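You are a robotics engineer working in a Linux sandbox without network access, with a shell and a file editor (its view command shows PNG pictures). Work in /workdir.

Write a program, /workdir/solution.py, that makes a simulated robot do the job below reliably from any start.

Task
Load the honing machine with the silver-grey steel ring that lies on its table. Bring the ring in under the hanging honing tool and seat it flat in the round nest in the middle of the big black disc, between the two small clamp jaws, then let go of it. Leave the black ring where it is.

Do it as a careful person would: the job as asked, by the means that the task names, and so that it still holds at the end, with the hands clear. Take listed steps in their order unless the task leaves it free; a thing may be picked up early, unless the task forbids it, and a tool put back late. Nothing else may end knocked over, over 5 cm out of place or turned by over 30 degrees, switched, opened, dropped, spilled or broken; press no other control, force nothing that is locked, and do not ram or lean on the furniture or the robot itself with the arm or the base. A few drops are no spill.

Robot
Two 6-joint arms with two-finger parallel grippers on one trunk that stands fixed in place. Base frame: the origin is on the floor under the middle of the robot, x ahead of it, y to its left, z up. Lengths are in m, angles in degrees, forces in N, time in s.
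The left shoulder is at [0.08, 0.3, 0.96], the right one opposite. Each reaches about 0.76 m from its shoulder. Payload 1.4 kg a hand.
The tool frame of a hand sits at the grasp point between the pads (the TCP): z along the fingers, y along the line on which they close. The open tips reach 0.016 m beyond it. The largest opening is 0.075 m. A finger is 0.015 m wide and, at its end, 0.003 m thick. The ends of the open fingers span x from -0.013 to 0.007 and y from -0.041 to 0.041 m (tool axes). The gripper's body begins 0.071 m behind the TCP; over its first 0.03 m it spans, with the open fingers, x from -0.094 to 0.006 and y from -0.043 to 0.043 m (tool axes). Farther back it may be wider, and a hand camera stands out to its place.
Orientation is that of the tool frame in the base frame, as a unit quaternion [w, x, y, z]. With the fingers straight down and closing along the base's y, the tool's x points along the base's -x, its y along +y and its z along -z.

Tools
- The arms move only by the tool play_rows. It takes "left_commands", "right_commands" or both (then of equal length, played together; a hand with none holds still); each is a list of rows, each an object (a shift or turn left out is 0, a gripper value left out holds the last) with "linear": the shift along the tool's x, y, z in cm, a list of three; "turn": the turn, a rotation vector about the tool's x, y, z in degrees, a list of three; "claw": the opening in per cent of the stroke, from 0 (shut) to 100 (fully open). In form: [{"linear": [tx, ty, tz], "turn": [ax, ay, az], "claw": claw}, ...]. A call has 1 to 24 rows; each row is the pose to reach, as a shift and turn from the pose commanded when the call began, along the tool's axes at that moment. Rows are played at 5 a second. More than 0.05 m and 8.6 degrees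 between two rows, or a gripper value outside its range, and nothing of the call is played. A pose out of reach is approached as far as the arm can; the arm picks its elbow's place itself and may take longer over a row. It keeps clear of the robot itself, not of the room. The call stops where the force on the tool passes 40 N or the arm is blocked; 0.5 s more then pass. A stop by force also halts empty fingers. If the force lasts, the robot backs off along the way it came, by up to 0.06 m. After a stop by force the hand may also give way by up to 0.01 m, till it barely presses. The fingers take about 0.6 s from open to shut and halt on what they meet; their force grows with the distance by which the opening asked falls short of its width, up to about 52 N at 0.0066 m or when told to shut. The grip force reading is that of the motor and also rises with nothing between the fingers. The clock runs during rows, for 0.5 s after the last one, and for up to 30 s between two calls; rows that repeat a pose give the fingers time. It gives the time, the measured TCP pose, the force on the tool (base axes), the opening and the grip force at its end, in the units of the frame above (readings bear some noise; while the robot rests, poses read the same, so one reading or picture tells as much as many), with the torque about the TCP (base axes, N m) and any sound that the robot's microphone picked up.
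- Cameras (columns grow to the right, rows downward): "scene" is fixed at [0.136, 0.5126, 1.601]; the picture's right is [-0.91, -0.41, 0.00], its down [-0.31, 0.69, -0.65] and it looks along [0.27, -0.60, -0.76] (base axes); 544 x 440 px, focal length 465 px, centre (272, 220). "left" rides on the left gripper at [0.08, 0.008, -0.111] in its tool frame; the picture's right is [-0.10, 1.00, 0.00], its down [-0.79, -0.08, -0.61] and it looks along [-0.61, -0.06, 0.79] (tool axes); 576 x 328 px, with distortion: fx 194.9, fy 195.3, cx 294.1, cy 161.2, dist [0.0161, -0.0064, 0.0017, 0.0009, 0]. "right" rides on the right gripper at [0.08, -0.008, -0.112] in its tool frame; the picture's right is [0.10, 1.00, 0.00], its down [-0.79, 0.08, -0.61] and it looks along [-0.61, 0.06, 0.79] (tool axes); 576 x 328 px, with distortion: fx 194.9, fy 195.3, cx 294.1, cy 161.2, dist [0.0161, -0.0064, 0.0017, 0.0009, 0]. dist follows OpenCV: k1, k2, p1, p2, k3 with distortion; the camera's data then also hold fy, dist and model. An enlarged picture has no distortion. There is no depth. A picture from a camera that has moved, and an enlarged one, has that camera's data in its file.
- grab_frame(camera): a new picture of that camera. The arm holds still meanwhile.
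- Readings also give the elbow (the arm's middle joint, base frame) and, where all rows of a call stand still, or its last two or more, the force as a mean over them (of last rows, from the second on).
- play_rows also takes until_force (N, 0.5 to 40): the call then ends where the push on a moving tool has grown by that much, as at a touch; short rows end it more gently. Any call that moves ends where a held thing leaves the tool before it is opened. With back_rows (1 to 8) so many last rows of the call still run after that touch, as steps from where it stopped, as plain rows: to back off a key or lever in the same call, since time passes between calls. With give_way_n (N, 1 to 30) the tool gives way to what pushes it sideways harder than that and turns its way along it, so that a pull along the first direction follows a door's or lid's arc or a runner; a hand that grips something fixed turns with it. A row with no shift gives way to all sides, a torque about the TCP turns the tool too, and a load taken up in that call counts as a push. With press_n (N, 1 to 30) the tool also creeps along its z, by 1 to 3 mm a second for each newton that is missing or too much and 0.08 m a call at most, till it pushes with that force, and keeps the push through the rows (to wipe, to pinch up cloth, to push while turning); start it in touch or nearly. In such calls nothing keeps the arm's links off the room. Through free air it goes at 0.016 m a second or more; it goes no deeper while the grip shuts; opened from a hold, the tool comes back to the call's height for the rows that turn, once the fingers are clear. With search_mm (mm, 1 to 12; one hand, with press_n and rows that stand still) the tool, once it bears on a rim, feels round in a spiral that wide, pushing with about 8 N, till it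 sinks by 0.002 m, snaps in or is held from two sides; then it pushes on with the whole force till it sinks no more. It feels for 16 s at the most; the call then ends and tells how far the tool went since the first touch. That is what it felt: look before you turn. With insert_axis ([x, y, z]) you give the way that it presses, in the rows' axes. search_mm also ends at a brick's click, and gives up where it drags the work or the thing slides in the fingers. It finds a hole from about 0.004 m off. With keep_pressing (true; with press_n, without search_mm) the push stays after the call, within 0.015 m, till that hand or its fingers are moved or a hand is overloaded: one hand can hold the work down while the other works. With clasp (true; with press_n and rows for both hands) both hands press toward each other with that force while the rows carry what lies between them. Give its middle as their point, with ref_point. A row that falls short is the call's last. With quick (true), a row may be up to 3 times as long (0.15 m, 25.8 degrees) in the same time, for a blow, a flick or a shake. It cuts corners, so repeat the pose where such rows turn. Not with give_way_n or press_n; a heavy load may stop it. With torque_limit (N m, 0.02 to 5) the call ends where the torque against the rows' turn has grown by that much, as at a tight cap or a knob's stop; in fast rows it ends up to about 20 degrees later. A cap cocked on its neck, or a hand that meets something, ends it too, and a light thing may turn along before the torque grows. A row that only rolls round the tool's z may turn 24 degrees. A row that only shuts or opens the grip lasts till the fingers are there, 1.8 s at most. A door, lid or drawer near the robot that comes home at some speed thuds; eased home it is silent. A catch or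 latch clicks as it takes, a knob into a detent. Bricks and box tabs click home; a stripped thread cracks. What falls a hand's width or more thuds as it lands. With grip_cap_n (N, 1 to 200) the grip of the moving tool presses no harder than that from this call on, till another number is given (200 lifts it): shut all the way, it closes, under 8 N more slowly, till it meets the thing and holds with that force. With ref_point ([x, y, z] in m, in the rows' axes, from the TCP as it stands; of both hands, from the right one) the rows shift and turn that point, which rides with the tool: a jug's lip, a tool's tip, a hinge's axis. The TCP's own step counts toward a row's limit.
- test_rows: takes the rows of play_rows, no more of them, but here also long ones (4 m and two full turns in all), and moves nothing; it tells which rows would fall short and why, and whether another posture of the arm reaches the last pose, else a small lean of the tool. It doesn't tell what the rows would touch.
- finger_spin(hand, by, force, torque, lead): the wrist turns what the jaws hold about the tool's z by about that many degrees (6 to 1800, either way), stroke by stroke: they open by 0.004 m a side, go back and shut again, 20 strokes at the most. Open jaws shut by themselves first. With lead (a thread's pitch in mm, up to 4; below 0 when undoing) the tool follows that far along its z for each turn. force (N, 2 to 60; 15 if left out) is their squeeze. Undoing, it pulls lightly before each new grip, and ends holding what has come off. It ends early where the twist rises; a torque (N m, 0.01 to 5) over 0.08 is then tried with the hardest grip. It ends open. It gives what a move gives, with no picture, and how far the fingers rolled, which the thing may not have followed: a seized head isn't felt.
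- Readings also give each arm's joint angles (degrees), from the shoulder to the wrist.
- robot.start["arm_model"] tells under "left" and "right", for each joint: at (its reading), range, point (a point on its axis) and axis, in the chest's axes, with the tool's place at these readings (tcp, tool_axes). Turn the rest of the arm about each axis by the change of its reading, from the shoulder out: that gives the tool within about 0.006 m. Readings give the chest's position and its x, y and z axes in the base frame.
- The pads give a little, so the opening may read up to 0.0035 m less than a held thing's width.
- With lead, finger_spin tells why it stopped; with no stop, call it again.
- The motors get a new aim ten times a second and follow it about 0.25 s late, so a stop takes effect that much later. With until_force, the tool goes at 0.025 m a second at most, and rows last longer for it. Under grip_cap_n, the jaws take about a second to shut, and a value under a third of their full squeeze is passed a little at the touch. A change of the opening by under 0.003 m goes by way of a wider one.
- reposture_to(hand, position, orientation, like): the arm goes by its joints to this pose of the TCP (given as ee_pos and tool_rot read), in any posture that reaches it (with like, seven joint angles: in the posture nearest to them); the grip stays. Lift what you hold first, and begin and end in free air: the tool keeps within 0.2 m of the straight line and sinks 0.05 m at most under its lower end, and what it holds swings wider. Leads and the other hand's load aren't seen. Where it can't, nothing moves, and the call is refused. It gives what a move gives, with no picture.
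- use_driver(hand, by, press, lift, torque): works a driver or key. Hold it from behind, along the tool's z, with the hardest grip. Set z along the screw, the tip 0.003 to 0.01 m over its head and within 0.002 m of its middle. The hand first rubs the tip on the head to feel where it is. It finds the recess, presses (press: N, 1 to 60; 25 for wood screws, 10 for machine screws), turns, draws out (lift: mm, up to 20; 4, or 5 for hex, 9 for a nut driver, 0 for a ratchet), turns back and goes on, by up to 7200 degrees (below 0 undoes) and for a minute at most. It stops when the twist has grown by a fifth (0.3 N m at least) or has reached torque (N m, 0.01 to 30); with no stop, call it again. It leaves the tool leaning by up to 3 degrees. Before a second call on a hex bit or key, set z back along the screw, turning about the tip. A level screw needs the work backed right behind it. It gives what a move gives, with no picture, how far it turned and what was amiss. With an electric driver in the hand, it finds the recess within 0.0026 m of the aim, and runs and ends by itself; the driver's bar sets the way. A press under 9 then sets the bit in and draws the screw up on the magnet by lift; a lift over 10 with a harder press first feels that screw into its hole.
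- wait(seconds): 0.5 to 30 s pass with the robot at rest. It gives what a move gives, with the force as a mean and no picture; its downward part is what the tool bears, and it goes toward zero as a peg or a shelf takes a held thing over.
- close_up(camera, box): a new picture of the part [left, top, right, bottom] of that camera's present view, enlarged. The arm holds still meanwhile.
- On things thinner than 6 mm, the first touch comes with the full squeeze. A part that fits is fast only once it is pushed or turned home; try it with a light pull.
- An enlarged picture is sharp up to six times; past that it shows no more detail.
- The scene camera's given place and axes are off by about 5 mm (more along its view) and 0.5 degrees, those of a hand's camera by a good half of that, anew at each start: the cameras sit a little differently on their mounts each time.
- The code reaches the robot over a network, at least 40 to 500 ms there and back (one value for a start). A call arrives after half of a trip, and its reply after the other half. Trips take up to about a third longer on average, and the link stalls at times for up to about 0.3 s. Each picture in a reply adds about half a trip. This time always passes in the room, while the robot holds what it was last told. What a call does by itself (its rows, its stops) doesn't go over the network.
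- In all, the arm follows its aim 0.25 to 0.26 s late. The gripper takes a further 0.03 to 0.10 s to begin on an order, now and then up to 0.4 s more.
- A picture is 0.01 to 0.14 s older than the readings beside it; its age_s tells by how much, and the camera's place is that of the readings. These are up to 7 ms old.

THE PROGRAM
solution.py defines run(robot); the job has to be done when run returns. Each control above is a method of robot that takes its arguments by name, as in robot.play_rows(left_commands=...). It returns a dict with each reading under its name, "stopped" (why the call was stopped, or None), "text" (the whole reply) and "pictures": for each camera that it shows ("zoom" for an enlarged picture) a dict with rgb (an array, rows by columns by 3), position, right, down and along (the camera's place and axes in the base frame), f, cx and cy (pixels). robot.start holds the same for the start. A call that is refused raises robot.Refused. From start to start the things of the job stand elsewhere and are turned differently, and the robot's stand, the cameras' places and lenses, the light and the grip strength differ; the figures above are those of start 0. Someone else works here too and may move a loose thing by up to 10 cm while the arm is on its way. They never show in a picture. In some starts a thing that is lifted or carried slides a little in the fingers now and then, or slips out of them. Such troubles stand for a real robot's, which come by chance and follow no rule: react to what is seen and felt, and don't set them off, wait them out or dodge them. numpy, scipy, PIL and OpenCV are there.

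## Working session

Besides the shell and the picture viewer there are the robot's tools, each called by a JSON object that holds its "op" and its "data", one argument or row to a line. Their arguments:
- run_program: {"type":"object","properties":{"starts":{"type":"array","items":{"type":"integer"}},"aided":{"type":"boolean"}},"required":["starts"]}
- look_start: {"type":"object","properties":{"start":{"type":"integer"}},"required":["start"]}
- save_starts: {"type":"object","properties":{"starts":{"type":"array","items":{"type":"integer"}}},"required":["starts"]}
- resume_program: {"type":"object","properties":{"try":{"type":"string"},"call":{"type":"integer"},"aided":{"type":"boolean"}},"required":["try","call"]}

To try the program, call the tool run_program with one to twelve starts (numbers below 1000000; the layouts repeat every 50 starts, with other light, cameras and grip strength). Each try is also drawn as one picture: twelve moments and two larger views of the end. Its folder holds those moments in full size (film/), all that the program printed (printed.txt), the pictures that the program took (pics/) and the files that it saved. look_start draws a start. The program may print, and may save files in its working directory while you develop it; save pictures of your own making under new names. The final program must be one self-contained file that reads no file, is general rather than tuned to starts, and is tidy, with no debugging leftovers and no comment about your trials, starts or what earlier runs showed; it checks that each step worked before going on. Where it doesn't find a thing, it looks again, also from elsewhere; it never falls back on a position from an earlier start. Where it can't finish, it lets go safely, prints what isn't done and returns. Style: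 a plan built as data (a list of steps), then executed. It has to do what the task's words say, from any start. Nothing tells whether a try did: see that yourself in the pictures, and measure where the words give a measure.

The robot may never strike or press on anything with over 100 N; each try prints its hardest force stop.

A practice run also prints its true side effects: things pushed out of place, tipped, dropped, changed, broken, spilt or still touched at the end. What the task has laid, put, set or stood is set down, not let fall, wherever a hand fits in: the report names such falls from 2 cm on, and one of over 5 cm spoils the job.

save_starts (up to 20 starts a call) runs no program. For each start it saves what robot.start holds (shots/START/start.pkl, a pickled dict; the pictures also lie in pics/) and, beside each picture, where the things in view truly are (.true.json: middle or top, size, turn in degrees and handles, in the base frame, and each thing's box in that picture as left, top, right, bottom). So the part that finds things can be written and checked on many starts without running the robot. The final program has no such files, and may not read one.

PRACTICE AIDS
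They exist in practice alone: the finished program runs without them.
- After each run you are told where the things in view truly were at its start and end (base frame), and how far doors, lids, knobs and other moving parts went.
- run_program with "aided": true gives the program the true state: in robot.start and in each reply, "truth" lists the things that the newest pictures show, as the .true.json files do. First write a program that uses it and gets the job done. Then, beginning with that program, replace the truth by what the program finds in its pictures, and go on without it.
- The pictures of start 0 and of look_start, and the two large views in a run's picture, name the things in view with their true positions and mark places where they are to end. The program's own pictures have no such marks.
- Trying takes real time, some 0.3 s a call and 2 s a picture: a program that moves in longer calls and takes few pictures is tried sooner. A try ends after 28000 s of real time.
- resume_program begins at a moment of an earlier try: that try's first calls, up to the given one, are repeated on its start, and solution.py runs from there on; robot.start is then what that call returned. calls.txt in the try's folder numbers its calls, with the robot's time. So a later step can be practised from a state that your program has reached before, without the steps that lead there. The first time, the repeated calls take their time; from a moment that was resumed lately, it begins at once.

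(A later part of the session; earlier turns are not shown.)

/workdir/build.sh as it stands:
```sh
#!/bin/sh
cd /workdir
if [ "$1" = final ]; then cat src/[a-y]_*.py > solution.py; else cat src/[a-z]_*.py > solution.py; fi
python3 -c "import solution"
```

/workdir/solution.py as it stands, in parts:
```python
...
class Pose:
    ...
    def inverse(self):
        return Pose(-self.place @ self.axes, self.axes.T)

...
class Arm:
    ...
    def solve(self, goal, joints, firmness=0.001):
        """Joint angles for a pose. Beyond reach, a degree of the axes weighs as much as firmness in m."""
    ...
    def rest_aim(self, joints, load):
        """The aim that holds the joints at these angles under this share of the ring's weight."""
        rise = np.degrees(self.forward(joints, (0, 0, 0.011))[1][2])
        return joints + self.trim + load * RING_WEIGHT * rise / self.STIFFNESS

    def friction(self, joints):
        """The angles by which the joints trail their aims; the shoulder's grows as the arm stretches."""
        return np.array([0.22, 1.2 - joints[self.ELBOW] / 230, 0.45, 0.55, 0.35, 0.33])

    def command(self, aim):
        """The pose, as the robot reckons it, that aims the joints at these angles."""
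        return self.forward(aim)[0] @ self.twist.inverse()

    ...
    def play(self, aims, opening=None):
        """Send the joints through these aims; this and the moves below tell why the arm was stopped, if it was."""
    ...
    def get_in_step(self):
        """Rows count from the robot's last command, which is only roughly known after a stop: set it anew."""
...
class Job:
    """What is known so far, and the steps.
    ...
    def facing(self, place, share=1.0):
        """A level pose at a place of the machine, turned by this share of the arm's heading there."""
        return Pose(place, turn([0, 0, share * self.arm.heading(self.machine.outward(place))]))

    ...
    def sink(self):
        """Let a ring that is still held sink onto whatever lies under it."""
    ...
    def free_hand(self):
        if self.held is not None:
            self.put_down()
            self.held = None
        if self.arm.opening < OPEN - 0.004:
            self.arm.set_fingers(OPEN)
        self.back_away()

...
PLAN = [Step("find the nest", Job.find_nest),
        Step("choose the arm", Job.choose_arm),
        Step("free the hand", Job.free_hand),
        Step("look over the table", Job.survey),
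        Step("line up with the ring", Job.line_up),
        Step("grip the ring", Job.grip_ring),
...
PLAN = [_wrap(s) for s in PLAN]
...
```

```bash
cd /workdir && grep -v "fit RING\|brightness" runs/032_start90/debug.txt | cut -c1-250 | sed 's/the commanded pose is now the measured one//; s/  */ /g' | head -120
```

```text
== find the nest t 0.0 call 0
 fit NEST sup 0.62 moved [3.6 2.6 0.1] turned [ 0. -0.1 0. ] in-machine 
== choose the arm t 0.0 call 1
 fit FINGERS sup 0.85 moved [-2.6 -2.9 1.1] turned [0. 0. 0.] in-machine [-279.6 220.6 -2.3]
== free the hand t 0.0 call 2
 #3 t4.6 miss [-0.2 -0.3 -0.7] hand [-272.8 223.5 15.8] [0.1 4.4 0.8] ask [ 0. -3.6 0. 0. 0. 0. ] got [ 0.1 -3.5 0.1 -0.1 0. 0. ] lag [-0.1 -0.9 -0.1 0.1 -0. 0. ] elb 93.5 w 74.9 L0.0 TRUE ring [-225. -55. -30.] tilt 0
 #4 t7.6 miss [-1.5 -0.7 2.1] hand [-279.6 221.8 87.1] [0.4 4.4 0.8] ask [ 0.1 -2.6 -9. 9. 0. 0.2] got [ 0.1 -3. -9. 9. 0. 0.4] lag [ 0.2 -0.5 -0.5 0.3 0.1 0.1] elb 81.3 w 74.9 L0.0 TRUE ring [-225. -55. -30.] tilt 0
== look over the table t 7.6 call 4
 #5 t11.0 miss [0.4 0.7 0.8] hand [-279.3 30.4 100.8] [-6.3 38. -0. ] ask [ 9. -9. 9. -9. 9. 9.] got [ 9. -9. 9. -9. 9. 9.] lag [ 0.4 -0.6 0.5 -0.7 0.6 0.6] elb 104.4 w 74.9 L0.0 TRUE ring [-225. -55. -30.] tilt 0
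 fit NEST_ON_DISC sup 0.59 moved [ 13.2 -17.4 46.3] turned [ -1.6 -6.8 -11.5] in-machine [ 13.2 -17.4 51.3]
 fit NEST_ON_DISC sup 0.47 moved [ 74.1 -36.4 -10.8] turned [1.5 3.4 7.7] in-machine [ 74.1 -36.4 -20.8]
 fit NEST_ON_DISC sup 0.33 moved [ 0.5 -22.4 -8.3] turned [-2.2 -9.1 -1.8] in-machine [ 0.5 -22.4 -33.3]
 fit NEST_ON_DISC sup 0.67 moved [ 13.5 -29.6 29.4] turned [-2.4 -5.9 1.9] in-machine [ 13.5 -29.6 49.4]
== line up with the ring t 11.0 call 7
 #8 t17.3 miss [-0.9 -0.9 -1.3] hand [-257.1 -38.5 62.1] [-17.8 62.8 0.2] ask [ 9. 4.6 9. -9. 9. -8.8] got [ 9. 4.7 9. -9. 9. -8.7] lag [ 0. 0.7 0.4 -0.8 0.1 -0.4] elb 125.4 w 74.9 L0.0 TRUE ring [-225. -55. -30.] tilt 0
 #10 t19.5 miss [-0.5 1.3 -1.1] hand [-241.5 -41.4 40.1] [-17.7 63.9 0.1] ask [-0.1 1.6 1.9 -5.1 0. -0.6] got [-0.2 1.7 2. -4.9 0. -0.6] lag [-0.1 0.7 0.4 -0.9 0.1 -0.3] elb 127.4 w 74.9 L0.0 TRUE ring [-225. -55. -30.] tilt 0
 grip [-17.9 64.1 0. ] [-225.8 -47.9 -18.7] ring [-227.5 -47.5 -30.3] [-0.9 0.7] TRUE ring [-225. -55. -30.] tilt 0
== grip the ring t 19.5 call 11
 #12 t23.0 miss [ 0. 0.3 -0.2] hand [-237. -44.1 -7. ] [-17.9 63.9 -0.2] ask [-0.5 7.6 3.8 -9. -0.6 -0.3] got [-0.7 7.6 3.6 -9. -0.9 -0.1] lag [-0. 0.7 0.6 -1. -0.1 -0.5] elb 131.0 w 74.9 L0.0 TRUE ring [-225. -55. -30.] tilt 0
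== lift the ring t 24.8 call 13
 #14 t27.1 miss [0.1 0.4 2. ] hand [-236. -43.4 -4.9] [-18. 64.4 0.2] ask [0. 0. 0. 0. 0. 0.] got [ 0. -0.1 0.1 -0.5 0.2 -0.3] lag [ 0.1 0.5 0.1 0.5 -0.1 0.2] elb 131.2 w 59.3 L0.9 TRUE ring [-225. -56. -30.] tilt 0
 #15 t29.9 miss [ 0.1 -1.1 -2.7] hand [-236.6 -44.3 32.4] [-18.1 64.2 0.2] ask [ 0.1 -6.1 -3.8 9. 0.1 -0. ] got [ 0.1 -5.7 -3.6 9. 0. -0.1] lag [ 0.3 -0. 0.1 0.7 0.4 0.2] elb 127.6 w 59.3 L1.0 TRUE ring [-226. -55. 7.] tilt 0
== check the hold t 29.9 call 15
 held tip [ 3.2 0.8 11.3] [-0. 63.4 0. ] cost 0.16 reach 30.0 seat [ 0. 0. -9.]
== bring the ring before the nest t 29.9 call 16
 #17 t34.9 miss [0.8 0.1 0.1] hand [-102.7 1.7 45.5] [-8.2 63.6 0.2] ask [-9. 9. -9. 9. -4.2 -1.1] got [-9. 9. -9. 9. -4.5 -1.5] lag [-0. 0.5 0.2 0.8 0.1 0.1] elb 102.9 w 59.3 L1.0 TRUE ring [-95. -13. 20.] tilt 1
 fit NEST sup 0.69 moved [ 2. 13.8 4.7] turned [ 0.2 -1.3 0. ] in-machine [ 2. 13.8 4.7]
 SEEN ring [-95.6 -13.7 19.5] tilt [1. 0.1] tip [ 3.1 0.6 11.5] [-0. 63.4 0. ] TRUE ring [-95. -13. 20.] tilt 1
 held tip [ 3.1 0.6 11.5] [-0. 63.4 0. ] cost 0.14 reach 30.0 seat [ 0. 0. -8.6]
== bring the ring under the tool t 34.9 call 18
 #19 t40.3 miss [1. 0. 2.] hand [-7.4 1.5 44.6] [-8.5 65.3 -0.8] ask [-7. 9. -9. 3.1 -6.6 -3.4] got [-7. 9. -9. 3.3 -6.6 -3.1] lag [-0.1 0.5 0.7 0.4 -0.2 -0.5] elb 79.9 w 59.3 L1.0 TRUE ring [ 2. -1. 19.] tilt 3
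== centre the ring over the nest t 40.3 call 19
 fit NEST sup 0.67 moved [0.2 1. 1.8] turned [ 0.8 -0.5 0. ] in-machine [0.2 1. 1.8]
 SEEN ring [ 2. -1.6 19.6] tilt [-1.6 1.9] tip [ 2.9 0.6 11.3] [-0. 63. 0.] TRUE ring [ 2. -1. 19.] tilt 3
 #21 t44.0 miss [-0.1 -0.7 1.1] hand [-9.5 1.5 38.9] [-8.5 63.7 -1.3] ask [0. 0. 0. 1.2 0. 0. ] got [0.1 0. 0. 1.2 0. 0. ] lag [-0. 0.2 0.4 0.5 0.2 -0. ] elb 79.9 w 59.3 L1.0 TRUE ring [-1. 0. 16.] tilt 2
 fit NEST sup 0.66 moved [-0. -0.9 0.1] turned [0. 0.1 0. ] in-machine [-0. -0.9 0.1]
 SEEN ring [-0.7 -0.2 15.3] tilt [-0.5 1.4] tip [ 3. 0.8 11.5] [-0. 63.1 0. ] TRUE ring [-1. 0. 15.] tilt 2
== lower the ring into the nest t 44.0 call 22
 STOPPED stopped in row 11 (left hand): the arm was blocked; | 
 #23 t48.2 miss [-0.2 -0.9 1.3] hand [-10.3 1.3 21.8] [-8.4 62.4 -1.2] ask [0. 1.6 0. 0. 0. 0. ] got [ 0. 1.5 0.1 -0.2 0. 0.3] lag [-0. 1.7 1.2 4.6 -0.3 -0. ] elb 80.0 w 59.3 L1.0 TRUE ring [-2. 1. 1.] tilt 2
lower the ring into the nest: the arm was stopped (stopped in row 11 (left hand): the arm was blocked; )
== lift the ring t 48.2 call 23
 #24 t50.7 miss [-0.4 -1.5 -1.6] hand [-11.2 0. 42.1] [-8.5 62.4 -1.2] ask [ 0.1 -1.7 -2.4 4.1 0. 0. ] got [ 0.2 -1.6 -2.1 3.7 0.1 0. ] lag [ 0.1 0.2 0.1 0.9 -0.1 0.2] elb 77.9 w 59.3 L1.0 TRUE ring [-3. 1. 18.] tilt 2
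== check the hold t 51.7 call 25
 held tip [ 2.6 0.2 11.4] [-0. 63.2 0. ] cost 0.12 reach 30.0 seat [ 0. 0. -8.6]
== bring the ring before the nest t 51.7 call 26
 #27 t55.9 miss [-1.2 0.2 -5.3] hand [-105.2 2.1 40.2] [-7.6 62.6 -0.1] ask [ 5.9 -9. 9. -9. 6.9 1.2] got [ 5.8 -9. 9. -9. 6.7 1.5] lag [0.3 0. 0.1 0.4 0.5 0.1] elb 105.6 w 59.3 L1.0 TRUE ring [-95. 3. 18.] tilt 1
 fit NEST sup 0.68 moved [-1.2 -2.1 -1.6] turned [-0.7 0.3 0. ] in-machine [-1.2 -2.1 -1.6]
 SEEN ring [-95.2 2.4 18.2] tilt [-0. -0.7] tip [ 2.7 0.3 11. ] [-0. 62.9 0. ] TRUE ring [-95. 3. 18.] tilt 1
 held tip [ 2.7 0.3 11. ] [-0. 62.9 0. ] cost 0.13 reach 30.0 seat [ 0. 0. -8.7]
== bring the ring under the tool t 55.9 call 28
 #29 t61.3 miss [1.2 0.5 2. ] hand [-7.5 1.7 44.2] [-8.5 65. -0.3] ask [-5.8 9. -9. 5.9 -6.7 -2. ] got [-5.8 9. -9. 5.7 -6.6 -2.3] lag [-0.2 0.7 0.3 0.9 -0.4 -0.2] elb 79.9 w 59.3 L1.0 TRUE ring [ 0. -3. 20.] tilt 2
== centre the ring over the nest t 61.3 call 29
 fit NEST sup 0.67 moved [1.8 3.3 1.2] turned [ 0.7 -0.4 0. ] in-machine [1.8 3.3 1.2]
 SEEN ring [ 0.5 -3.4 20. ] tilt [-1.5 1.3] tip [ 2.6 0.4 11.1] [-0. 63.1 0. ] TRUE ring [ 0. -3. 20.] tilt 2
 #31 t64.6 miss [ 0. -0.4 0.2] hand [-10.1 1.6 41. ] [-7.8 64.1 -0.6] ask [0. 0. 0. 0.8 0.9 0. ] got [0. 0. 0. 0.8 0.8 0.1] lag [-0. 0.3 0.2 0.7 0.4 -0.1] elb 79.9 w 59.3 L1.0 TRUE ring [-1. 1. 17.] tilt 1
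 fit NEST sup 0.66 moved [-0.7 -1.3 0.4] turned [-0. -0. 0.] in-machine [-0.7 -1.3 0.4]
 SEEN ring [-0.1 0.9 17.5] tilt [-1. 0.7] tip [ 2.8 0.4 11.2] [-0. 63. 0.] TRUE ring [-1. 1. 17.] tilt 1
 STOPPED stopped in row 8 (left hand): the arm was blocked; | 
 #33 t68.2 miss [-4. -0.5 -9.8] hand [-13.5 3.2 30.4] [-8.4 62.3 -0.2] ask [ 0. 0. 0. 0. -0.3 0. ] got [ 0. 0.2 0.4 1.2 -0.6 -0.1] lag [ 0. 1.7 1.2 4.6 -0.3 -0. ] elb 80.3 w 59.3 L1.0 TRUE ring [-6. 2. 10.] tilt 2
centre the ring over the nest: the arm was stopped (stopped in row 8 (left hand): the arm was blocked; )
== lift the ring t 68.2 call 33
 #34 t70.8 miss [2.3 0.7 5.7] hand [-11.1 3. 49.2] [-8.3 63.7 -0.5] ask [ 0. -0.9 -1.5 2.5 0.1 0. ] got [ 0. -1.1 -1.3 0.9 0.2 -0.1] lag [ 0.1 0.5 -0. 2.3 -0. 0.1] elb 79.0 w 59.3 L1.0 TRUE ring [-3. 1. 26.] tilt 1
 STOPPED stopped in row 6 (left hand): the arm was blocked; | 
 #35 t73.3 miss [ -5.3 -2.1 -12.9] hand [-19.2 3.2 30.6] [-8.7 60. 0.4] ask [ 0. 0.2 -0.2 1.6 -0.1 0.1] got [ 0.2 0.5 0.4 2.9 -0.3 0.1] lag [ 0. 1.7 1.2 4.5 -0.4 -0. ] elb 79.4 w 59.7 L1.0 TRUE ring [-12. 3. 10.] tilt 5
lift the ring: the arm was stopped (stopped in row 6 (left hand): the arm was blocked; )
== lift the ring t 73.3 call 35
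 #36 t75.6 miss [ 5. -0.4 14.4] hand [-14.7 1. 58.2] [-8.7 63. -0.4] ask [-0. -0.9 -1.7 2.7 0. 0. ] got [ 0. -1.5 -1.4 -0.1 0. 0. ] lag [-0. 1. -0.2 3.8 -0.3 0.2] elb 78.0 w 59.7 L1.0 TRUE ring [-7. 1. 35.] tilt 2
 STOPPED stopped in row 6 (left hand): the arm was blocked; | 
 #37 t78.1 miss [ -4.4 0. -10.4] hand [-23.3 4.9 33.4] [-8.7 58.2 0.8] ask [-0. 0.6 -0.3 2.8 0. 0. ] got [-0.1 0.8 0.3 3.8 -0.2 0.2] lag [ 0. 1.7 1.2 4.4 -0.4 -0. ] elb 78.3 w 59.7 L1.0 TRUE ring [-18. 5. 13.] tilt 7
lift the ring: the arm was stopped (stopped in row 6 (left hand): the arm was blocked; )
== lift the ring t 78.1 call 37
 #38 t80.2 miss [ 5. 0.4 15.7] hand [-18.5 3.4 59.8] [-8.2 62.1 0. ] ask [ 0.1 -0.6 -1.5 2.1 0.2 0. ] got [ 0.2 -1.5 -0.4 -2. 0.7 -0.2] lag [ 0.2 1.6 -1.1 5.2 -0.1 0.3] elb 77.9 w 59.7 L1.0 TRUE ring [-11. 3. 37.] tilt 3
 #39 t82.4 miss [ 9. 0.6 19.1] hand [-14.7 2.1 63.2] [-8.5 62.5 -0.6] ask [-0.1 0.9 -1.1 4.1 -0.5 0.2] got [-0.2 0.5 -1.2 0.3 -0.5 0.3] lag [-0.1 1.8 0.1 4.9 -0.5 0.3] elb 76.7 w 59.7 L1.0 TRUE ring [-8. -1. 41.] tilt 3
 #40 t84.6 miss [ 9.9 -3. 19.3] hand [-15.3 -1.6 63.4] [-9. 62.7 -0.7] ask [ 0.1 0.4 0.1 3.8 -0. -0.1] got [ 0.2 0. 0. -0.5 -0.2 -0.1] lag [ 0.1 1.8 0.2 5.5 -0.2 -0. ] elb 76.7 w 59.7 L1.0 TRUE ring [-7. -1. 41.] tilt 2
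 #41 t87.0 miss [ 8.9 -0.1 15. ] hand [-15.1 1.5 59.1] [-8.5 62.1 -0.4] ask [-0.1 0.4 0.1 4.3 0.2 0. ] got [-0.1 0.4 0. 0.4 0.4 0.1] lag [-0.2 1.4 0.2 5. 0.1 -0. ] elb 76.7 w 59.7 L1.0 TRUE ring [-8. -1. 37.] tilt 3
== check the hold t 87.9 call 42
 held tip [ 2.7 0.9 11.3] [-0. 64.8 0. ] cost 0.22 reach 30.0 seat [ 0.1 1. -8.6]
== bring the ring before the nest t 87.9 call 43
 #44 t91.9 miss [-0.1 -0.3 -4.7] hand [-104.5 1.9 40.4] [-7.5 64.6 -0. ] ask [ 5.9 -9. 9. -9. 6.9 1.1] got [ 5.9 -9. 9. -9. 6.9 1.3] lag [ 0.3 -0.2 0.3 0.6 0.4 0.1] elb 107.3 w 59.7 L1.0 TRUE ring [-93. 3. 19.] tilt 1
 fit NEST sup 0.65 moved [-1.9 -2.2 -1.8] turned [-0.7 0.3 0. ] in-machine [-1.9 -2.2 -1.8]
 SEEN ring [-93.7 1.9 19. ] tilt [-0.3 -0.7] tip [ 2.9 0.7 10.9] [-0. 64.6 0. ] TRUE ring [-93. 3. 19.] tilt 1
 held tip [ 2.9 0.7 10.9] [-0. 64.6 0. ] cost 0.21 reach 30.0 seat [ 0.1 1. -8.7]
== bring the ring under the tool t 91.9 call 45
 STOPPED stopped in row 18 (left hand): the arm was blocked; | 
 #46 t97.8 miss [ -5.2 -2.2 -10.5] hand [-14.1 1.8 31.4] [-8.7 63.1 0.2] ask [-5.9 9. -9. 8.1 -7. -1.5] got [-5.6 9. -9. 9. -6.9 -1.4] lag [-0. 1.7 1.2 4.7 -0.3 -0. ] elb 81.6 w 59.9 L1.0 TRUE ring [-7. -1. 10.] tilt 2
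bring the ring under the tool: the arm was stopped (stopped in row 18 (left hand): the arm was blocked; )
== lift the ring t 97.8 call 46
 #47 t100.2 miss [ 4. -0.4 7.8] hand [-10.6 -0.1 50.8] [-8.8 64.7 -0.1] ask [ 0. -0.9 -1.3 2.3 0.1 0. ] got [ 0.1 -0.9 -1.8 1.1 0.2 -0.3] lag [-0. 0.2 0.7 2. -0.1 0.3] elb 79.8 w 59.2 L1.0 TRUE ring [-3. -2. 27.] tilt 1
 #48 t102.2 miss [2.5 1.5 4.9] hand [-11.2 2.2 47.9] [-8.7 64.2 -0.2] ask [-0.1 -0. 0.5 1.2 -0.1 0.3] got [-0.3 0. 0.3 0.2 -0.4 0.2] lag [-0. 0.2 0.8 2. -0.1 0.5] elb 80.1 w 59.2 L1.0 TRUE ring [-5. -3. 23.] tilt 2
== check the hold t 103.1 call 49
 held tip [ 2.9 0.6 10.6] [-0. 65.1 0. ] cost 0.32 reach 30.0 seat [ 0.1 1. -8.7]
== bring the ring before the nest t 103.1 call 50
 #51 t107.2 miss [-0.8 -0.7 -4.4] hand [-105.2 1.5 39.9] [-7.6 64.7 -0.1] ask [ 6. -9. 9. -9. 7. 1.6] got [ 6.1 -9. 9. -9. 7.1 2. ] lag [ 0.1 0. 0.2 0.3 0.2 -0. ] elb 107.9 w 59.2 L1.0 TRUE ring [-96. 0. 17.] tilt 1
 fit NEST sup 0.67 moved [-0.2 -0.1 0.3] turned [-0. 0. 0.] in-machine [-0.2 -0.1 0.3]
 SEEN ring [-96. -0.1 17.8] tilt [-0.4 0.1] tip [3.1 0.5 9.9] [-0. 64.4 0. ] TRUE ring [-96. 0. 17.] tilt 1
 held tip [3.1 0.5 9.9] [-0. 64.4 0. ] cost 0.22 reach 30.0 seat [ 0.1 1. -8.7]
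== bring the ring under the tool t 107.2 call 52
 #53 t112.5 miss [0.6 0.4 3.2] hand [-7.6 1.8 44.2] [-8.9 65.5 -0.5] ask [-6.1 9. -9. 8.9 -7.1 -2.3] got [-6.3 9. -9. 8.7 -7.5 -2.5] lag [-0.1 1. 0.2 0.8 0.1 -0.3] elb 80.9 w 59.2 L1.0 TRUE ring [-1. -3. 21.] tilt 1
== centre the ring over the nest t 112.5 call 53
 fit NEST sup 0.67 moved [2.4 3.8 0.7] turned [ 0.8 -0.3 0. ] in-machine [2.4 3.8 0.7]
 SEEN ring [-0.8 -3.7 21.2] tilt [-0. 1.3] tip [ 3.1 0.5 10.7] [-0. 65.1 0. ] TRUE ring [-1. -3. 21.] tilt 1
 #55 t116.0 miss [0.2 0.2 1.2] hand [-9.1 2.3 44.4] [-7.7 65.3 -0.8] ask [0. 0. 0. 0.2 1.1 0. ] got [ 0. 0. -0.1 0.1 1.4 -0.1] lag [0. 0.4 0.3 0.8 0.2 0. ] elb 80.8 w 59.2 L1.0 TRUE ring [ 0. 1. 21.] tilt 1
 fit NEST sup 0.67 moved [-0.5 -0.7 0.5] turned [-0.1 -0. 0. ] in-machine [-0.5 -0.7 0.5]
 SEEN ring [ 0.3 0.8 21. ] tilt [-0.1 0.8] tip [ 3.2 0.6 11.2] [-0. 65.1 0. ] TRUE ring [ 0. 1. 21.] tilt 1
 STOPPED stopped in row 8 (left hand): the arm was blocked; | 
 #57 t119.5 miss [ -5.2 -1.6 -13.4] hand [-14.2 3.2 29.7] [-8.2 62.7 -0. ] ask [ 0. 0. 0. 0.2 -0.3 0. ] got [ 0.1 0.3 0.5 2. -0.5 0. ] lag [ 0. 1.7 1.2 4.6 -0.3 -0. ] elb 81.3 w 59.7 L1.0 TRUE ring [-7. 2. 10.] tilt 3
centre the ring over the nest: the arm was stopped (stopped in row 8 (left hand): the arm was blocked; )
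== lift the ring t 119.5 call 57
 #58 t121.9 miss [ 3. -2.1 2.8] hand [-12.2 0.1 46.1] [-8.4 63.9 -0.4] ask [ 0.1 -1. -1.6 2.5 0.2 0. ] got [ 0.2 -0.7 -1.5 0.8 0.2 -0.1] lag [0.1 0.1 0.1 2.4 0.3 0.1] elb 79.8 w 59.5 L1.0 TRUE ring [-3. 1. 23.] tilt 2
== check the hold t 122.8 call 59
 held tip [ 3.3 1.4 10.2] [-0. 65.4 0. ] cost 0.43 reach 30.0 seat [ 0.1 2. -8.6]
== bring the ring before the nest t 122.8 call 60
 STOPPED stopped in row 13 (left hand): the arm was blocked; | 
 #61 t127.5 miss [-10.2 0.5 -27.3] hand [-112.8 7.3 16.5] [-7.8 60.4 1.6] ask [ 5.6 -9. 9. -9. 6.5 1.2] got [ 5.5 -9. 9. -9. 6. 1.6] lag [ 0. 1.4 1.1 4.4 -0.5 0. ] elb 108.5 w 59.5 L1.0 TRUE ring [-105. 9. -3.] tilt 
bring the ring before the nest: the arm was stopped (stopped in row 13 (left hand): the arm was blocked; )
== lift the ring t 127.5 call 61
 #62 t130.0 miss [ 6.1 -0.9 19.5] hand [-107.7 3.9 62.1] [-7.7 64.7 0.2] ask [-0. -2.7 -2.7 5.4 -0.1 -0. ] got [ 0.1 -3.6 -2.2 1.3 0.2 -0.3] lag [-0.1 1.3 -0.3 4.8 -0.4 0.1] elb 106.3 w 59.5 L1.0 TRUE ring [-97. 5. 41.] tilt 2
 #63 t132.2 miss [ 7.9 0.1 20. ] hand [-105.6 4. 62.6] [-7.6 64.3 -0.3] ask [-0.1 0.9 -0.5 4.1 -0.3 0.3] got [-0.2 0.2 -0.7 0.6 -0.3 0.5] lag [-0.2 1.9 0.2 4.6 -0.3 0.2] elb 105.6 w 59.5 L1.0 TRUE ring [-96. 3. 42.] tilt 1
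 #64 t134.3 miss [ 8.1 -2.1 19.7] hand [-106.4 1.9 62.3] [-7.7 64.7 -0.1] ask [ 0.1 0.7 0.2 3.5 0. -0.2] got [ 0.3 0.1 0.3 -0.7 0.2 -0.3] lag [ 0. 1.8 0.2 5.3 -0.3 -0.3] elb 105.9 w 59.5 L1.0 TRUE ring [-96. 3. 42.] tilt 1
```

```bash
cd /workdir && grep -v "fit RING\|brightness" runs/032_start140/debug.txt | cut -c1-250 | sed 's/the commanded pose is now the measured one//; s/  */ /g' | head -70; grep "NEST_ON\|TRUE" runs/032_start40/debug.txt | cut -c1-250 | sed 's/  */ /g'
```

```text
== find the nest t 0.0 call 0
 fit NEST sup 0.61 moved [ 2. -4.8 8.8] turned [ 0.5 -0.2 0. ] in-machine 
== choose the arm t 0.0 call 1
 fit FINGERS sup 0.89 moved [-0.3 0.2 2.2] turned [0. 0. 0.] in-machine [-279.7 231.2 -10. ]
== free the hand t 0.0 call 2
 #3 t4.2 miss [ 0.3 -0.8 -0. ] hand [-274.8 230.2 7.8] [0. 4.5 0.8] ask [ 0. -3.6 0. 0. 0. 0. ] got [ 0.1 -3.6 0.1 -0.1 0. 0. ] lag [-0.1 -0.8 -0.1 0.1 -0. 0. ] elb 93.5 w 74.9 L0.0 TRUE ring [-225. -55. -30.] tilt 0
 #4 t7.3 miss [-1.3 -0.2 0.1] hand [-281.6 229. 85.1] [-0.1 4.1 0.8] ask [ 0.2 -2.5 -9. 9. 0. 0.2] got [ 0.3 -2.4 -9. 9. 0. 0.2] lag [ 0.1 -0.9 -0.4 0.2 0.1 0.3] elb 79.1 w 74.9 L0.0 TRUE ring [-225. -55. -30.] tilt 0
== look over the table t 7.3 call 4
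 #5 t10.7 miss [0.1 0.2 1.2] hand [-279.8 30.1 101.2] [-5.8 38.2 -0. ] ask [ 9. -9. 9. -9. 9. 9.] got [ 9. -9. 9. -9. 9. 9.] lag [ 0.1 -0.5 0.5 -0.6 0.2 0.2] elb 101.1 w 74.9 L0.0 TRUE ring [-225. -55. -30.] tilt 0
 fit NEST_ON_DISC sup 0.69 moved [ 11.3 -21.8 33.7] turned [-2.4 -5.7 1.8] in-machine [ 11.3 -21.8 38.7]
== line up with the ring t 10.7 call 7
 #8 t15.5 miss [-0.6 1.9 -2.2] hand [-254.9 -38.1 61.3] [-17.7 62.6 0.2] ask [ 9. 3.5 9. -9. 9. -9. ] got [ 9. 3.7 9. -9. 9. -9. ] lag [ 0.4 0.5 0.4 -0.7 0.5 -0.4] elb 125.4 w 74.9 L0.0 TRUE ring [-225. -55. -30.] tilt 0
 #10 t17.6 miss [-0.3 -0.3 0.3] hand [-242.1 -44.4 41.6] [-17.9 63.9 -0.1] ask [ 0.2 1.5 1.8 -4.8 0.4 -0.5] got [ 0.2 1.4 1.7 -4.4 0.4 -0.4] lag [ 0.3 0.7 0.5 -1. 0.3 -0.5] elb 127.1 w 74.9 L0.0 TRUE ring [-225. -55. -30.] tilt 0
 grip [-17.9 63.9 0. ] [-225.5 -49.6 -18.6] ring [-227.3 -49.1 -30.1] [-0.9 0.4] TRUE ring [-225. -55. -30.] tilt 0
== grip the ring t 17.6 call 11
 #12 t20.7 miss [-0.1 1.1 0.3] hand [-236.3 -45.1 -6.3] [-18.1 64.2 -0. ] ask [-0.3 7.8 3.8 -9. -0.4 -0.2] got [-0.6 7.7 4.1 -9. -0.8 -0.5] lag [ 0.1 0.7 0.2 -0.3 0.1 -0.2] elb 131.2 w 74.9 L0.0 TRUE ring [-225. -55. -30.] tilt 0
== lift the ring t 22.4 call 13
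 #14 t24.6 miss [ 0.5 -0.7 1.4] hand [-235.8 -45.4 -4.6] [-17.9 64.4 0.2] ask [0. 0. 0. 0. 0. 0.] got [ 0.2 -0.1 0. -0.2 0.3 -0.2] lag [-0.1 0.4 0.1 0.4 -0.2 0.1] elb 131.1 w 59.6 L0.9 TRUE ring [-225. -56. -30.] tilt 0
 #15 t27.4 miss [-0.6 0.1 -2.2] hand [-236.2 -44.9 33.2] [-18. 64.1 0.3] ask [-0. -6. -3.9 9. -0. -0. ] got [ 0. -5.8 -3.7 9. -0.1 -0.1] lag [-0.1 0.2 -0.1 0.6 -0.1 0.1] elb 127.4 w 59.6 L1.0 TRUE ring [-226. -55. 7.] tilt 0
== check the hold t 27.4 call 15
 held tip [ 2.2 0.4 11.3] [-0. 63.8 0. ] cost 0.13 reach 30.0 seat [ 0. 0. -9.]
== bring the ring before the nest t 27.4 call 16
 #17 t32.1 miss [ 0.8 -0.5 1. ] hand [-104.1 0.9 46.3] [-8.2 64. 0.1] ask [-9. 9. -9. 8.4 -4.3 -1.4] got [-9. 9. -9. 8.2 -4.6 -1.7] lag [-0.1 0.7 0.1 0.8 0.1 -0. ] elb 103.9 w 59.8 L1.0 TRUE ring [-97. -13. 20.] tilt 1
 fit NEST sup 0.48 moved [-3.1 2.4 2.4] turned [0.5 2.2 0. ] in-machine [-3.1 2.4 2.4]
 fit NEST sup 0.47 moved [-3.3 2.6 2.6] turned [0.1 2.2 0. ] in-machine [-3.3 2.6 2.6]
 fit NEST sup 0.54 moved [ 3.1 13.7 -8.5] turned [-0.4 0.3 0. ] in-machine [ 3.1 13.7 3.5]
 fit NEST sup 0.67 moved [ 2.9 13.7 16.7] turned [ 0.2 -1.2 0. ] in-machine [ 2.9 13.7 4.7]
 SEEN ring [-97.3 -14.2 19.9] tilt [1. 0.2] tip [ 2.6 0.2 11.8] [-0. 63.9 0. ] TRUE ring [-97. -13. 20.] tilt 1
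 held tip [ 2.6 0.2 11.8] [-0. 63.9 0. ] cost 0.13 reach 30.0 seat [ 0. 0. -8.6]
== bring the ring under the tool t 32.1 call 18
 STOPPED stopped in row 19 (left hand): the arm was blocked; | 
 #19 t39.1 miss [-2.8 -1.1 -9.7] hand [-12.1 1.6 33.1] [-8.6 63.8 -0.3] ask [-7.2 9. -9. 3. -6.8 -3.5] got [-7.1 9. -9. 4.6 -6.9 -3.2] lag [-0. 1.7 1.2 4.7 -0.3 -0. ] elb 81.1 w 59.8 L1.0 TRUE ring [-4. 0. 10.] tilt 3
bring the ring under the tool: the arm was stopped (stopped in row 19 (left hand): the arm was blocked; )
== lift the ring t 39.1 call 19
 STOPPED stopped in row 8 (left hand): the arm was blocked; | 
 #20 t42.0 miss [ -3. -0.3 -10.6] hand [-15. 2.4 33.2] [-8.6 62.6 0.1] ask [-0. -0.8 -1.2 1.9 -0. 0. ] got [ 0. -0.4 -0.4 2. 0. 0. ] lag [-0. 1.7 1.2 4.6 -0.3 -0. ] elb 80.7 w 59.8 L1.0 TRUE ring [-7. 2. 10.] tilt 5
lift the ring: the arm was stopped (stopped in row 8 (left hand): the arm was blocked; )
== lift the ring t 42.0 call 20
 STOPPED stopped in row 8 (left hand): the arm was blocked; | 
 #21 t44.7 miss [ -3.5 -1.6 -10.5] hand [-18.9 2.2 33.5] [-8.9 61.4 0.4] ask [ 0.1 -0.7 -1.2 1.9 0.1 0. ] got [ 0.2 -0.5 -0.2 2. 0. 0. ] lag [-0. 1.7 1.2 4.6 -0.3 -0. ] elb 80.5 w 59.8 L1.0 TRUE ring [-12. 2. 10.] tilt 6
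lift the ring: the arm was stopped (stopped in row 8 (left hand): the arm was blocked; )
== lift the ring t 44.7 call 21
 #22 t47.1 miss [4. 0.1 4.3] hand [-15.2 0.8 48.5] [-8.8 63.1 0.2] ask [-0. -0.7 -1.3 2. -0. -0. ] got [ 0. -0.6 -1.1 -0.1 0.1 -0.2] lag [-0. 0.3 -0.1 2.8 -0.2 0.1] elb 79.4 w 59.8 L1.0 TRUE ring [-8. 0. 23.] tilt 5
== check the hold t 48.0 call 23
 held tip [ 2.7 -0.2 11.5] [-0. 67.1 0. ] cost 0.71 reach 30.0 seat [ 0.3 2. -15. ]
== bring the ring before the nest t 48.0 call 24
 #25 t51.8 miss [-0.1 0.1 -2. ] hand [-104.9 1.3 42.8] [-7.3 66.8 -0.1] ask [ 5.9 -9. 9. -9. 7.4 1.2] got [ 6. -9. 9. -9. 7.7 1.4] lag [0.1 0.1 0.4 0.3 0.1 0.1] elb 109.4 w 59.8 L1.0 TRUE ring [-93. 1. 18.] tilt 0
 fit NEST sup 0.72 moved [-3. -1.3 2.2] turned [-0. -0.2 0. ] in-machine [-3. -1.3 2.2]
 SEEN ring [-92.4 1. 18.2] tilt [ 0.3 -0. ] tip [ 3. 0.3 11.4] [-0. 67. 0.] TRUE ring [-93. 1. 18.] tilt 0
 held tip [ 3. 0.3 11.4] [-0. 67. 0.] cost 0.69 reach 30.0 seat [ 0.2 2. -8.6]
== bring the ring under the tool t 51.8 call 26
 #27 t57.0 miss [-0.6 0.4 0.7] hand [-8.9 2.1 42.7] [-8.6 66.8 -0.5] ask [-6. 9. -9. 9. -7.2 -1.8] got [-6. 9. -9. 9. -7.2 -1.9] lag [-0.2 0.9 -0. 0.5 -0.4 -0.4] elb 83.4 w 59.8 L1.0 TRUE ring [-2. -2. 19.] tilt 1
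== centre the ring over the nest t 57.0 call 27
 fit NEST sup 0.63 moved [3.2 2.8 0.8] turned [ 0.7 -0.4 0. ] in-machine [3.2 2.8 0.8]
 SEEN ring [-2.6 -2.2 19. ] tilt [0.8 1.2] tip [ 2.8 0.1 11.7] [-0. 67.1 0. ] TRUE ring [-2. -2. 19.] tilt 1
 #29 t59.3 miss [0.9 0.7 0.6] hand [-7.7 1.8 43. ] [-8.6 67.2 -0.6] ask [-0.2 0.5 -0.6 -0.4 0.1 -0.9] got [-0.3 0.6 -0.6 -0.9 -0.1 -0.9] lag [-0.1 0.7 0.1 0.8 0. -0.4] elb 82.8 w 59.8 L1.0 TRUE ring [ 2. 0. 20.] tilt 1
 fit NEST sup 0.65 moved [-0.5 0.2 0.1] turned [0.1 0.1 0. ] in-machine [-0.5 0.2 0.1]
 SEEN ring [ 2.4 -0.2 19.7] tilt [-0.1 0.8] tip [ 2.9 0.1 11.9] [-0. 67.1 0. ] TRUE ring [ 2. 0. 20.] tilt 1
 #31 t62.5 miss [ 0. -1.1 0.3] hand [-9.8 0.7 38. ] [-9.1 66. -0.5] ask [ 0. 0. 0. 1.4 -0.3 0. ] got [ 0.1 0. 0. 1.3 -0.3 0. ] lag [-0.1 0.3 0.1 0.8 -0.4 -0.1] elb 82.8 w 59.8 L1.0 TRUE ring [ 0. 1. 15.] tilt 1
 fit NEST sup 0.69 moved [-0.2 -1.7 0.3] turned [ 0. -0.2 0. ] in-machine [-0.2 -1.7 0.3]
 SEEN ring [-0.3 1. 15.3] tilt [1.1 0.4] tip [ 2.9 -0.2 10.9] [-0. 66.9 0. ] TRUE ring [ 0. 1. 15.] tilt 1
== lower the ring into the nest t 62.5 call 32
 #33 t66.0 miss [0.2 0.1 3.2] hand [-9.4 2.6 23.5] [-9. 64.7 -0.4] ask [0. 1.6 0. 0. 0. 0. ] got [ 0. 1.3 0.1 -0.3 0. 0.2] lag [-0. 1. 0. 0.8 -0.1 -0.3] elb 82.9 w 59.8 L1.0 TRUE ring [-1. 1. 1.] tilt 2
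 fit NEST sup 0.66 moved [ 0.7 -0.5 -0.9] turned [0. 0.1 0. ] in-machine [ 0.7 -0.5 -0.9]
 SEEN ring [-1.2 1.5 1.5] tilt [2.3 0. ] tip [ 2.7 0. 11.2] [-0. 67.2 0. ] TRUE ring [-1. 1. 1.] tilt 2
 #35 t68.2 miss [-0.3 0.4 -2.3] hand [-10.2 3.3 22.4] [-9.1 64.6 -0.3] ask [0. 0. 0. 0. 0. 0.] got [-0.1 0.2 0. 0.1 -0.2 0. ] lag [ 0.1 -0.1 -0.1 0.3 0.1 -0.1] elb 82.9 w 59.8 L0.0 TRUE ring [-1. 1. 1.] tilt 2
== let go t 68.2 call 35
 #37 t72.4 miss [-0.5 0.2 -4. ] hand [-10.6 2.7 38.2] [-9.2 65.7 -0.6] ask [ 0. -1.8 0. 0. 0. 0. ] got [ 0. -1.5 -0.2 0.5 0.1 -0.1] lag [-0. -1.3 0.1 -0.3 -0.1 0. ] elb 82.7 w 68.4 L0.0 TRUE ring [0. 1. 0.] tilt 0
 #38 t75.5 miss [-1.2 -0.4 -0.5] hand [-74.8 13.3 84.5] [-9.5 65.5 -0.7] ask [ 2.2 -9. 9. 1.8 2. 0.7] got [ 2.2 -9. 9. 1.8 1.7 0.7] lag [ 0.2 -0.7 0.1 0.6 0.6 0.3] elb 97.9 w 68.4 L0.0 TRUE ring [0. 1. 0.] tilt 0
== check the seat t 75.5 call 38
 #3 t4.0 miss [ 1.2 -0.7 0.1] hand [-271.8 231. 21.3] [ 0.2 4.7 -0.5] ask [ 0. -3.6 0. 0. 0. 0. ] got [ 0.1 -3.4 -0.2 0. 0. 0. ] lag [-0.1 -1. 0.2 0. 0. 0. ] elb 93.2 w 75.0 L0.0 TRUE ring [-225. -55. -30.] tilt 0
 #4 t6.7 miss [-1.4 0.5 0.8] hand [-278.9 232.1 85.8] [ 0.6 4.9 -0.4] ask [-0.1 -2.6 -9. 9. -0. 0. ] got [-0.2 -3.2 -9. 9. 0. 0.3] lag [-0.2 -0.4 -0.9 0.8 -0.2 -0.2] elb 82.7 w 75.0 L0.0 TRUE ring [-225. -55. -30.] tilt 0
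 #5 t9.9 miss [ 0.5 0.5 -0.7] hand [-279.4 30.2 99.3] [-6.3 37.7 0.1] ask [ 9. -9. 9. -9. 9. 9.] got [ 9. -9. 9. -9. 9. 9.] lag [ 0.4 -0.2 0.5 -0.6 0.6 0.4] elb 103.3 w 75.0 L0.0 TRUE ring [-225. -55. -30.] tilt 0
 fit NEST_ON_DISC sup 0.65 moved [ 12.5 -17.5 44.6] turned [-2.8 -5.6 2.1] in-machine [ 12.5 -17.5 49.6]
 #8 t14.4 miss [ 0.3 -1.4 -1. ] hand [-258.5 -44.5 62.6] [-8.2 63. 0.2] ask [ 9. 6. 9. -9. 9. -2.7] got [ 9. 6.2 9. -9. 9. -2.9] lag [ 0. 0.5 0.4 -0.3 0.3 -0.1] elb 120.4 w 75.0 L0.0 TRUE ring [-225. -55. -30.] tilt 0
 #10 t16.3 miss [ 0.1 1.1 -0.1] hand [-242.4 -44.2 41.5] [-7.8 63.1 0.4] ask [-0.2 1.3 1.7 -3.5 0. -0.1] got [-0.3 1.4 1.4 -2.9 0.1 -0.2] lag [-0.2 0.5 0.7 -1. 0.3 -0.1] elb 121.8 w 75.0 L0.0 TRUE ring [-225. -55. -30.] tilt 0
 grip [-7.9 63.3 0. ] [-226.4 -47.3 -18.5] ring [-228.4 -47.3 -30. ] [-0.1 1.4] TRUE ring [-225. -55. -30.] tilt 0
 #12 t19.3 miss [-0.9 -0.3 0.6] hand [-239. -45.3 -5.8] [-8. 63.2 0.1] ask [-0.9 6.9 4.4 -9. -1. -0.3] got [-0.9 6.6 4.4 -9. -0.9 -0.3] lag [-0.2 0.9 0.5 -1.1 -0.4 -0.3] elb 126.2 w 75.0 L0.0 TRUE ring [-225. -55. -30.] tilt 0
 #14 t23.1 miss [0.5 0.6 2.1] hand [-238. -44.4 -4.2] [-7.7 63.6 0. ] ask [0. 0. 0. 0. 0. 0.] got [ 0. -0.1 0.2 -0.8 0.2 -0.2] lag [-0. 0.5 0.1 0.8 -0.3 0.2] elb 126.4 w 59.6 L0.9 TRUE ring [-225. -56. -30.] tilt 0
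 #15 t25.7 miss [ 0.1 -0.1 -2.8] hand [-238. -44.5 33. ] [-7.8 63.2 -0.2] ask [-0. -5.6 -3.9 9. -0. 0. ] got [-0.1 -5.3 -3.6 9. -0.4 0.3] lag [-0. 0.1 -0. 0.6 0.1 0.1] elb 122.8 w 59.6 L1.0 TRUE ring [-226. -56. 7.] tilt 1
 #17 t30.3 miss [-0.3 0.8 -1.2] hand [-104.8 2.1 44.3] [-7.9 63.6 -0.1] ask [-9. 9. -9. 1.9 -9. -9. ] got [-9. 9. -9. 1.6 -9. -8.9] lag [-0.1 0.7 -0.1 0.7 -0. -0.4] elb 104.0 w 59.5 L1.0 TRUE ring [-96. -14. 15.] tilt 3
 SEEN ring [-97. -14.4 14.9] tilt [1.7 0.5] tip [ 1.7 0.1 11.7] [-0. 64. 0.] TRUE ring [-96. -14. 15.] tilt 3
 #19 t34.2 miss [1.4 0.3 2.8] hand [-93.1 1.4 48.8] [-7.8 62.8 -1. ] ask [-2.4 -0. -1.6 1.2 -2.2 -1. ] got [-2.4 -0.1 -1.8 1.1 -2.1 -0.9] lag [-0.2 0.5 0.3 0.6 -0.3 -0.5] elb 102.2 w 59.5 L1.0 TRUE ring [-83. 0. 25.] tilt 3
 #20 t38.2 miss [0.7 0.5 1.1] hand [-9.1 1.8 43.8] [-8.6 65.5 -0.4] ask [-4.7 9. -9. 1.6 -4.7 -3.3] got [-4.8 9. -9. 2.1 -4.7 -3.4] lag [-0.1 0.7 0.6 0.1 -0.2 -0.3] elb 81.1 w 59.5 L1.0 TRUE ring [ 2. -2. 19.] tilt 4
 SEEN ring [ 1.9 -1.9 18.6] tilt [-1.5 1.5] tip [ 1.4 0.2 11.4] [-0. 63.3 0. ] TRUE ring [ 2. -2. 19.] tilt 4
 #22 t42.1 miss [-0.5 -0.6 -2. ] hand [-11.8 2.2 35.2] [-8.2 63.9 -0.8] ask [0. 0. 0. 1.2 0.2 0. ] got [0.1 0.1 0.3 1. 0.5 0.1] lag [-0. 0.2 0. 0.6 0.2 -0.2] elb 81.4 w 59.5 L1.0 TRUE ring [-2. 2. 12.] tilt 3
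 SEEN ring [-1.5 1.3 12.3] tilt [-1. 1.] tip [ 1.2 0.2 11.1] [-0. 62.8 0. ] TRUE ring [-2. 2. 12.] tilt 3
 #24 t44.7 miss [ 0.4 -0.7 1.3] hand [-11.4 1.7 37.9] [-8.6 64.5 -1.2] ask [ 0. 0. 0. -0.5 -0.2 0. ] got [ 0. -0.1 0. -0.6 -0.5 0. ] lag [ 0. 0.4 0.2 0.3 -0. -0.1] elb 81.4 w 59.5 L1.0 TRUE ring [ 0. 0. 14.] tilt 3
 SEEN ring [ 0.1 -0.2 14.4] tilt [-1.4 1.4] tip [ 1.2 0.3 11. ] [-0. 62.9 0. ] TRUE ring [ 0. 0. 14.] tilt 3
 #26 t48.0 miss [ 0.2 -0.1 2.4] hand [-11. 2.1 23.5] [-8.4 63.5 -0.8] ask [0. 1.5 0. 0. 0. 0. ] got [ 0. 1.3 0.2 -0.3 0.1 0. ] lag [ 0.1 1. -0. 0.5 0. -0.1] elb 81.6 w 59.5 L1.0 TRUE ring [-1. 0. 1.] tilt 3
 SEEN ring [-0.8 -0.1 1. ] tilt [0.6 0.7] tip [ 1.1 0.4 11.9] [-0. 63.9 0. ] TRUE ring [-1. 0. 1.] tilt 3
 #28 t50.0 miss [-0.4 -0.8 -1.3] hand [-12. 1.9 23.1] [-8.7 63. -0.6] ask [0. 0. 0. 0. 0. 0.] got [ 0.1 0.1 0. 0.2 -0.1 -0.1] lag [-0. 0. -0. -0.1 0.2 0. ] elb 81.6 w 59.5 L0.0 TRUE ring [-1. 0. 1.] tilt 2
 #30 t54.0 miss [ 0.7 -0.4 -2.1] hand [-11.2 1.6 40.4] [-8.6 64.4 -1. ] ask [ 0. -1.8 0. 0. 0. 0. ] got [ 0.1 -1.5 -0.3 0.2 0.2 0. ] lag [-0. -1.3 0.3 -0.3 -0. -0.1] elb 81.3 w 68.1 L0.0 TRUE ring [-1. 1. 0.] tilt 0
 #31 t57.0 miss [-1.3 0.6 -2.5] hand [-74.5 12.7 82.5] [-8.8 64. -0.8] ask [ 2.2 -9. 9. 1.6 2.1 0.8] got [ 2.1 -9. 9. 1.8 1.9 0.7] lag [ 0.4 -1. 0.2 0.2 0.6 0.3] elb 96.4 w 68.1 L0.0 TRUE ring [-1. 1. 0.] tilt 0
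 #32 t59.2 miss [1.1 0.5 2.7] hand [-114.7 31.1 77.7] [-15. 50.5 0.2] ask [-2.3 -5.2 -2.2 9. -8.9 -1.4] got [-2.3 -5.4 -2.1 9. -8.8 -1.6] lag [-0.1 -0.8 -0.6 0.8 -0.3 -0.2] elb 94.3 w 68.1 L0.0 TRUE ring [-1. 1. 0.] tilt 0
 #34 t62.9 miss [-0.8 -0.2 1.2] hand [-242.4 64.7 121.2] [-15. 40.6 0.2] ask [ 3.4 -9. 8.4 9. 1.8 3.2] got [ 3.6 -9. 9. 9. 2.2 3.2] lag [ 0.1 -0.3 -0.4 1.1 0.1 0.4] elb 103.4 w 68.1 L0.0 TRUE ring [-1. 1. 0.] tilt 0
```

```bash
cd /workdir && ls runs/032_start90; head -30 runs/032_start90/calls.txt; cat > e4.py <<'E'

import pickle
np.set_printoptions(precision=2, suppress=True, linewidth=200)
def run(robot):
    job = Job(robot)
    for step in PLAN[:8]: step.action(job)
    arm = job.arm
    P = np.array([0, 1, 1, 1, 0, 0.])
    rng = np.random.default_rng(1)
    data = []
    last = {}
    take = arm.take
    def take2(reply):
        last['r'] = {k: v for k, v in reply.items() if k not in ('pictures', 'truth')}; take(reply)
    arm.take = take2
    for place in ([-0.2, 0, 0.07], [-0.06, 0, 0.06]):
        base = arm.solve(job.machine @ job.facing(place, 0.3) @ job.held.inverse(), arm.joints)
        f = arm.friction(base)
        def reset():
            arm.trim = np.zeros(6); arm.in_step = False
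            arm.aim = arm.rest_aim(base, 1.0) - 1.2 * P * f; arm.get_in_step()
            data.append(dict(kind='reposture', aim=arm.aim, q=arm.joints, r=last['r'], place=place))
            arm.in_step = False
            arm.aim = arm.rest_aim(base, 1.0) + 1.0 * P * f; arm.get_in_step()
        reset()
        for k in range(110):
            q0 = arm.joints; a0 = arm.aim
            aim = arm.rest_aim(base, 1.0) + rng.uniform(-0.9, 0.9, 6) * f
            rows = int(rng.choice([1, 2, 4, 8]))
            st = arm.play([aim] * rows)
            data.append(dict(kind='rows', aim=aim, a0=a0, q0=q0, q=arm.joints, rows=rows, stop=st, r=last['r'], place=place,
                             cmd=(arm.command(aim).place, arm.command(aim).axes), at=(arm.command(q0).place, arm.command(q0).axes)))
            if st: reset()
    pickle.dump(dict(data=data, twist=arm.twist.axes, machine=job.machine.place), open('exp.pkl', 'wb'))
    reset(); job.sink(); job.free_hand()
E
./build.sh final && cat e4.py >> solution.py
```

```text
calls.txt
debug.txt
film
film.png
log.pkl
moves.pkl
pics
printed.txt
solution.py
1 0.2 s grab_frame
2 1.1 s close_up
3 4.6 s play_rows
4 7.6 s play_rows
5 11.0 s play_rows
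6 11.3 s grab_frame
7 13.3 s close_up
8 17.3 s play_rows
9 17.5 s close_up
10 19.5 s play_rows
11 19.8 s close_up
12 23.0 s play_rows
13 24.8 s play_rows
14 27.1 s play_rows
15 29.9 s play_rows
16 30.1 s close_up
17 34.9 s play_rows
18 35.2 s close_up
19 40.3 s play_rows
20 40.6 s close_up
21 44.0 s play_rows
22 44.3 s close_up
23 48.2 s play_rows
24 50.7 s play_rows
25 51.7 s reposture_to
26 51.9 s close_up
27 55.9 s play_rows
28 56.2 s close_up
29 61.3 s play_rows
30 61.5 s close_up
```

{"op": "run_program", "data": {
  "starts": [90],
  "aided": true
}}

```text
start 90: the program ran to its end; ended at 529 s after 371 calls; force stops 0; side effects: none; picture: runs/033_start90/film.png
truly, at the start (base frame, m): raw ring middle [0.455, 0.015, 0.871], turned -23.0 degrees; honing nest top [0.68, 0.07, 0.89], turned -90.0 degrees; master ring middle [0.477, 0.187, 0.871], turned -90.0 degrees; clamp jaw middle [0.68, 0.139, 0.909], slid to -0.0 (shut 0.0, open 0.022); clamp jaw middle [0.68, 0.001, 0.909], slid to -0.0 (shut 0.0, open 0.022)
truly, at the end (base frame, m): raw ring middle [0.618, 0.061, 0.899], turned -14.0 degrees; honing nest top [0.68, 0.07, 0.89], turned -90.0 degrees; clamp jaw middle [0.68, 0.001, 0.909], slid to -0.0 (shut 0.0, open 0.022); clamp jaw middle [0.68, 0.139, 0.909], slid to -0.0 (shut 0.0, open 0.022); master ring middle [0.477, 0.187, 0.871], turned -90.0 degrees; honing mandrel middle [0.68, 0.07, 1.196], turned to 0.0 degrees (shut 0.0, open 360.0)
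truly, parts that move: clamp jaw slides from 0 (shut) to 22 (open) mm: -0 at the start, -0 to -0 on the way, -0 at the end; honing mandrel turns from 0 (shut) to 360 (open) degrees: 0 at the start, 0 to 0 on the way, 0 at the end
```

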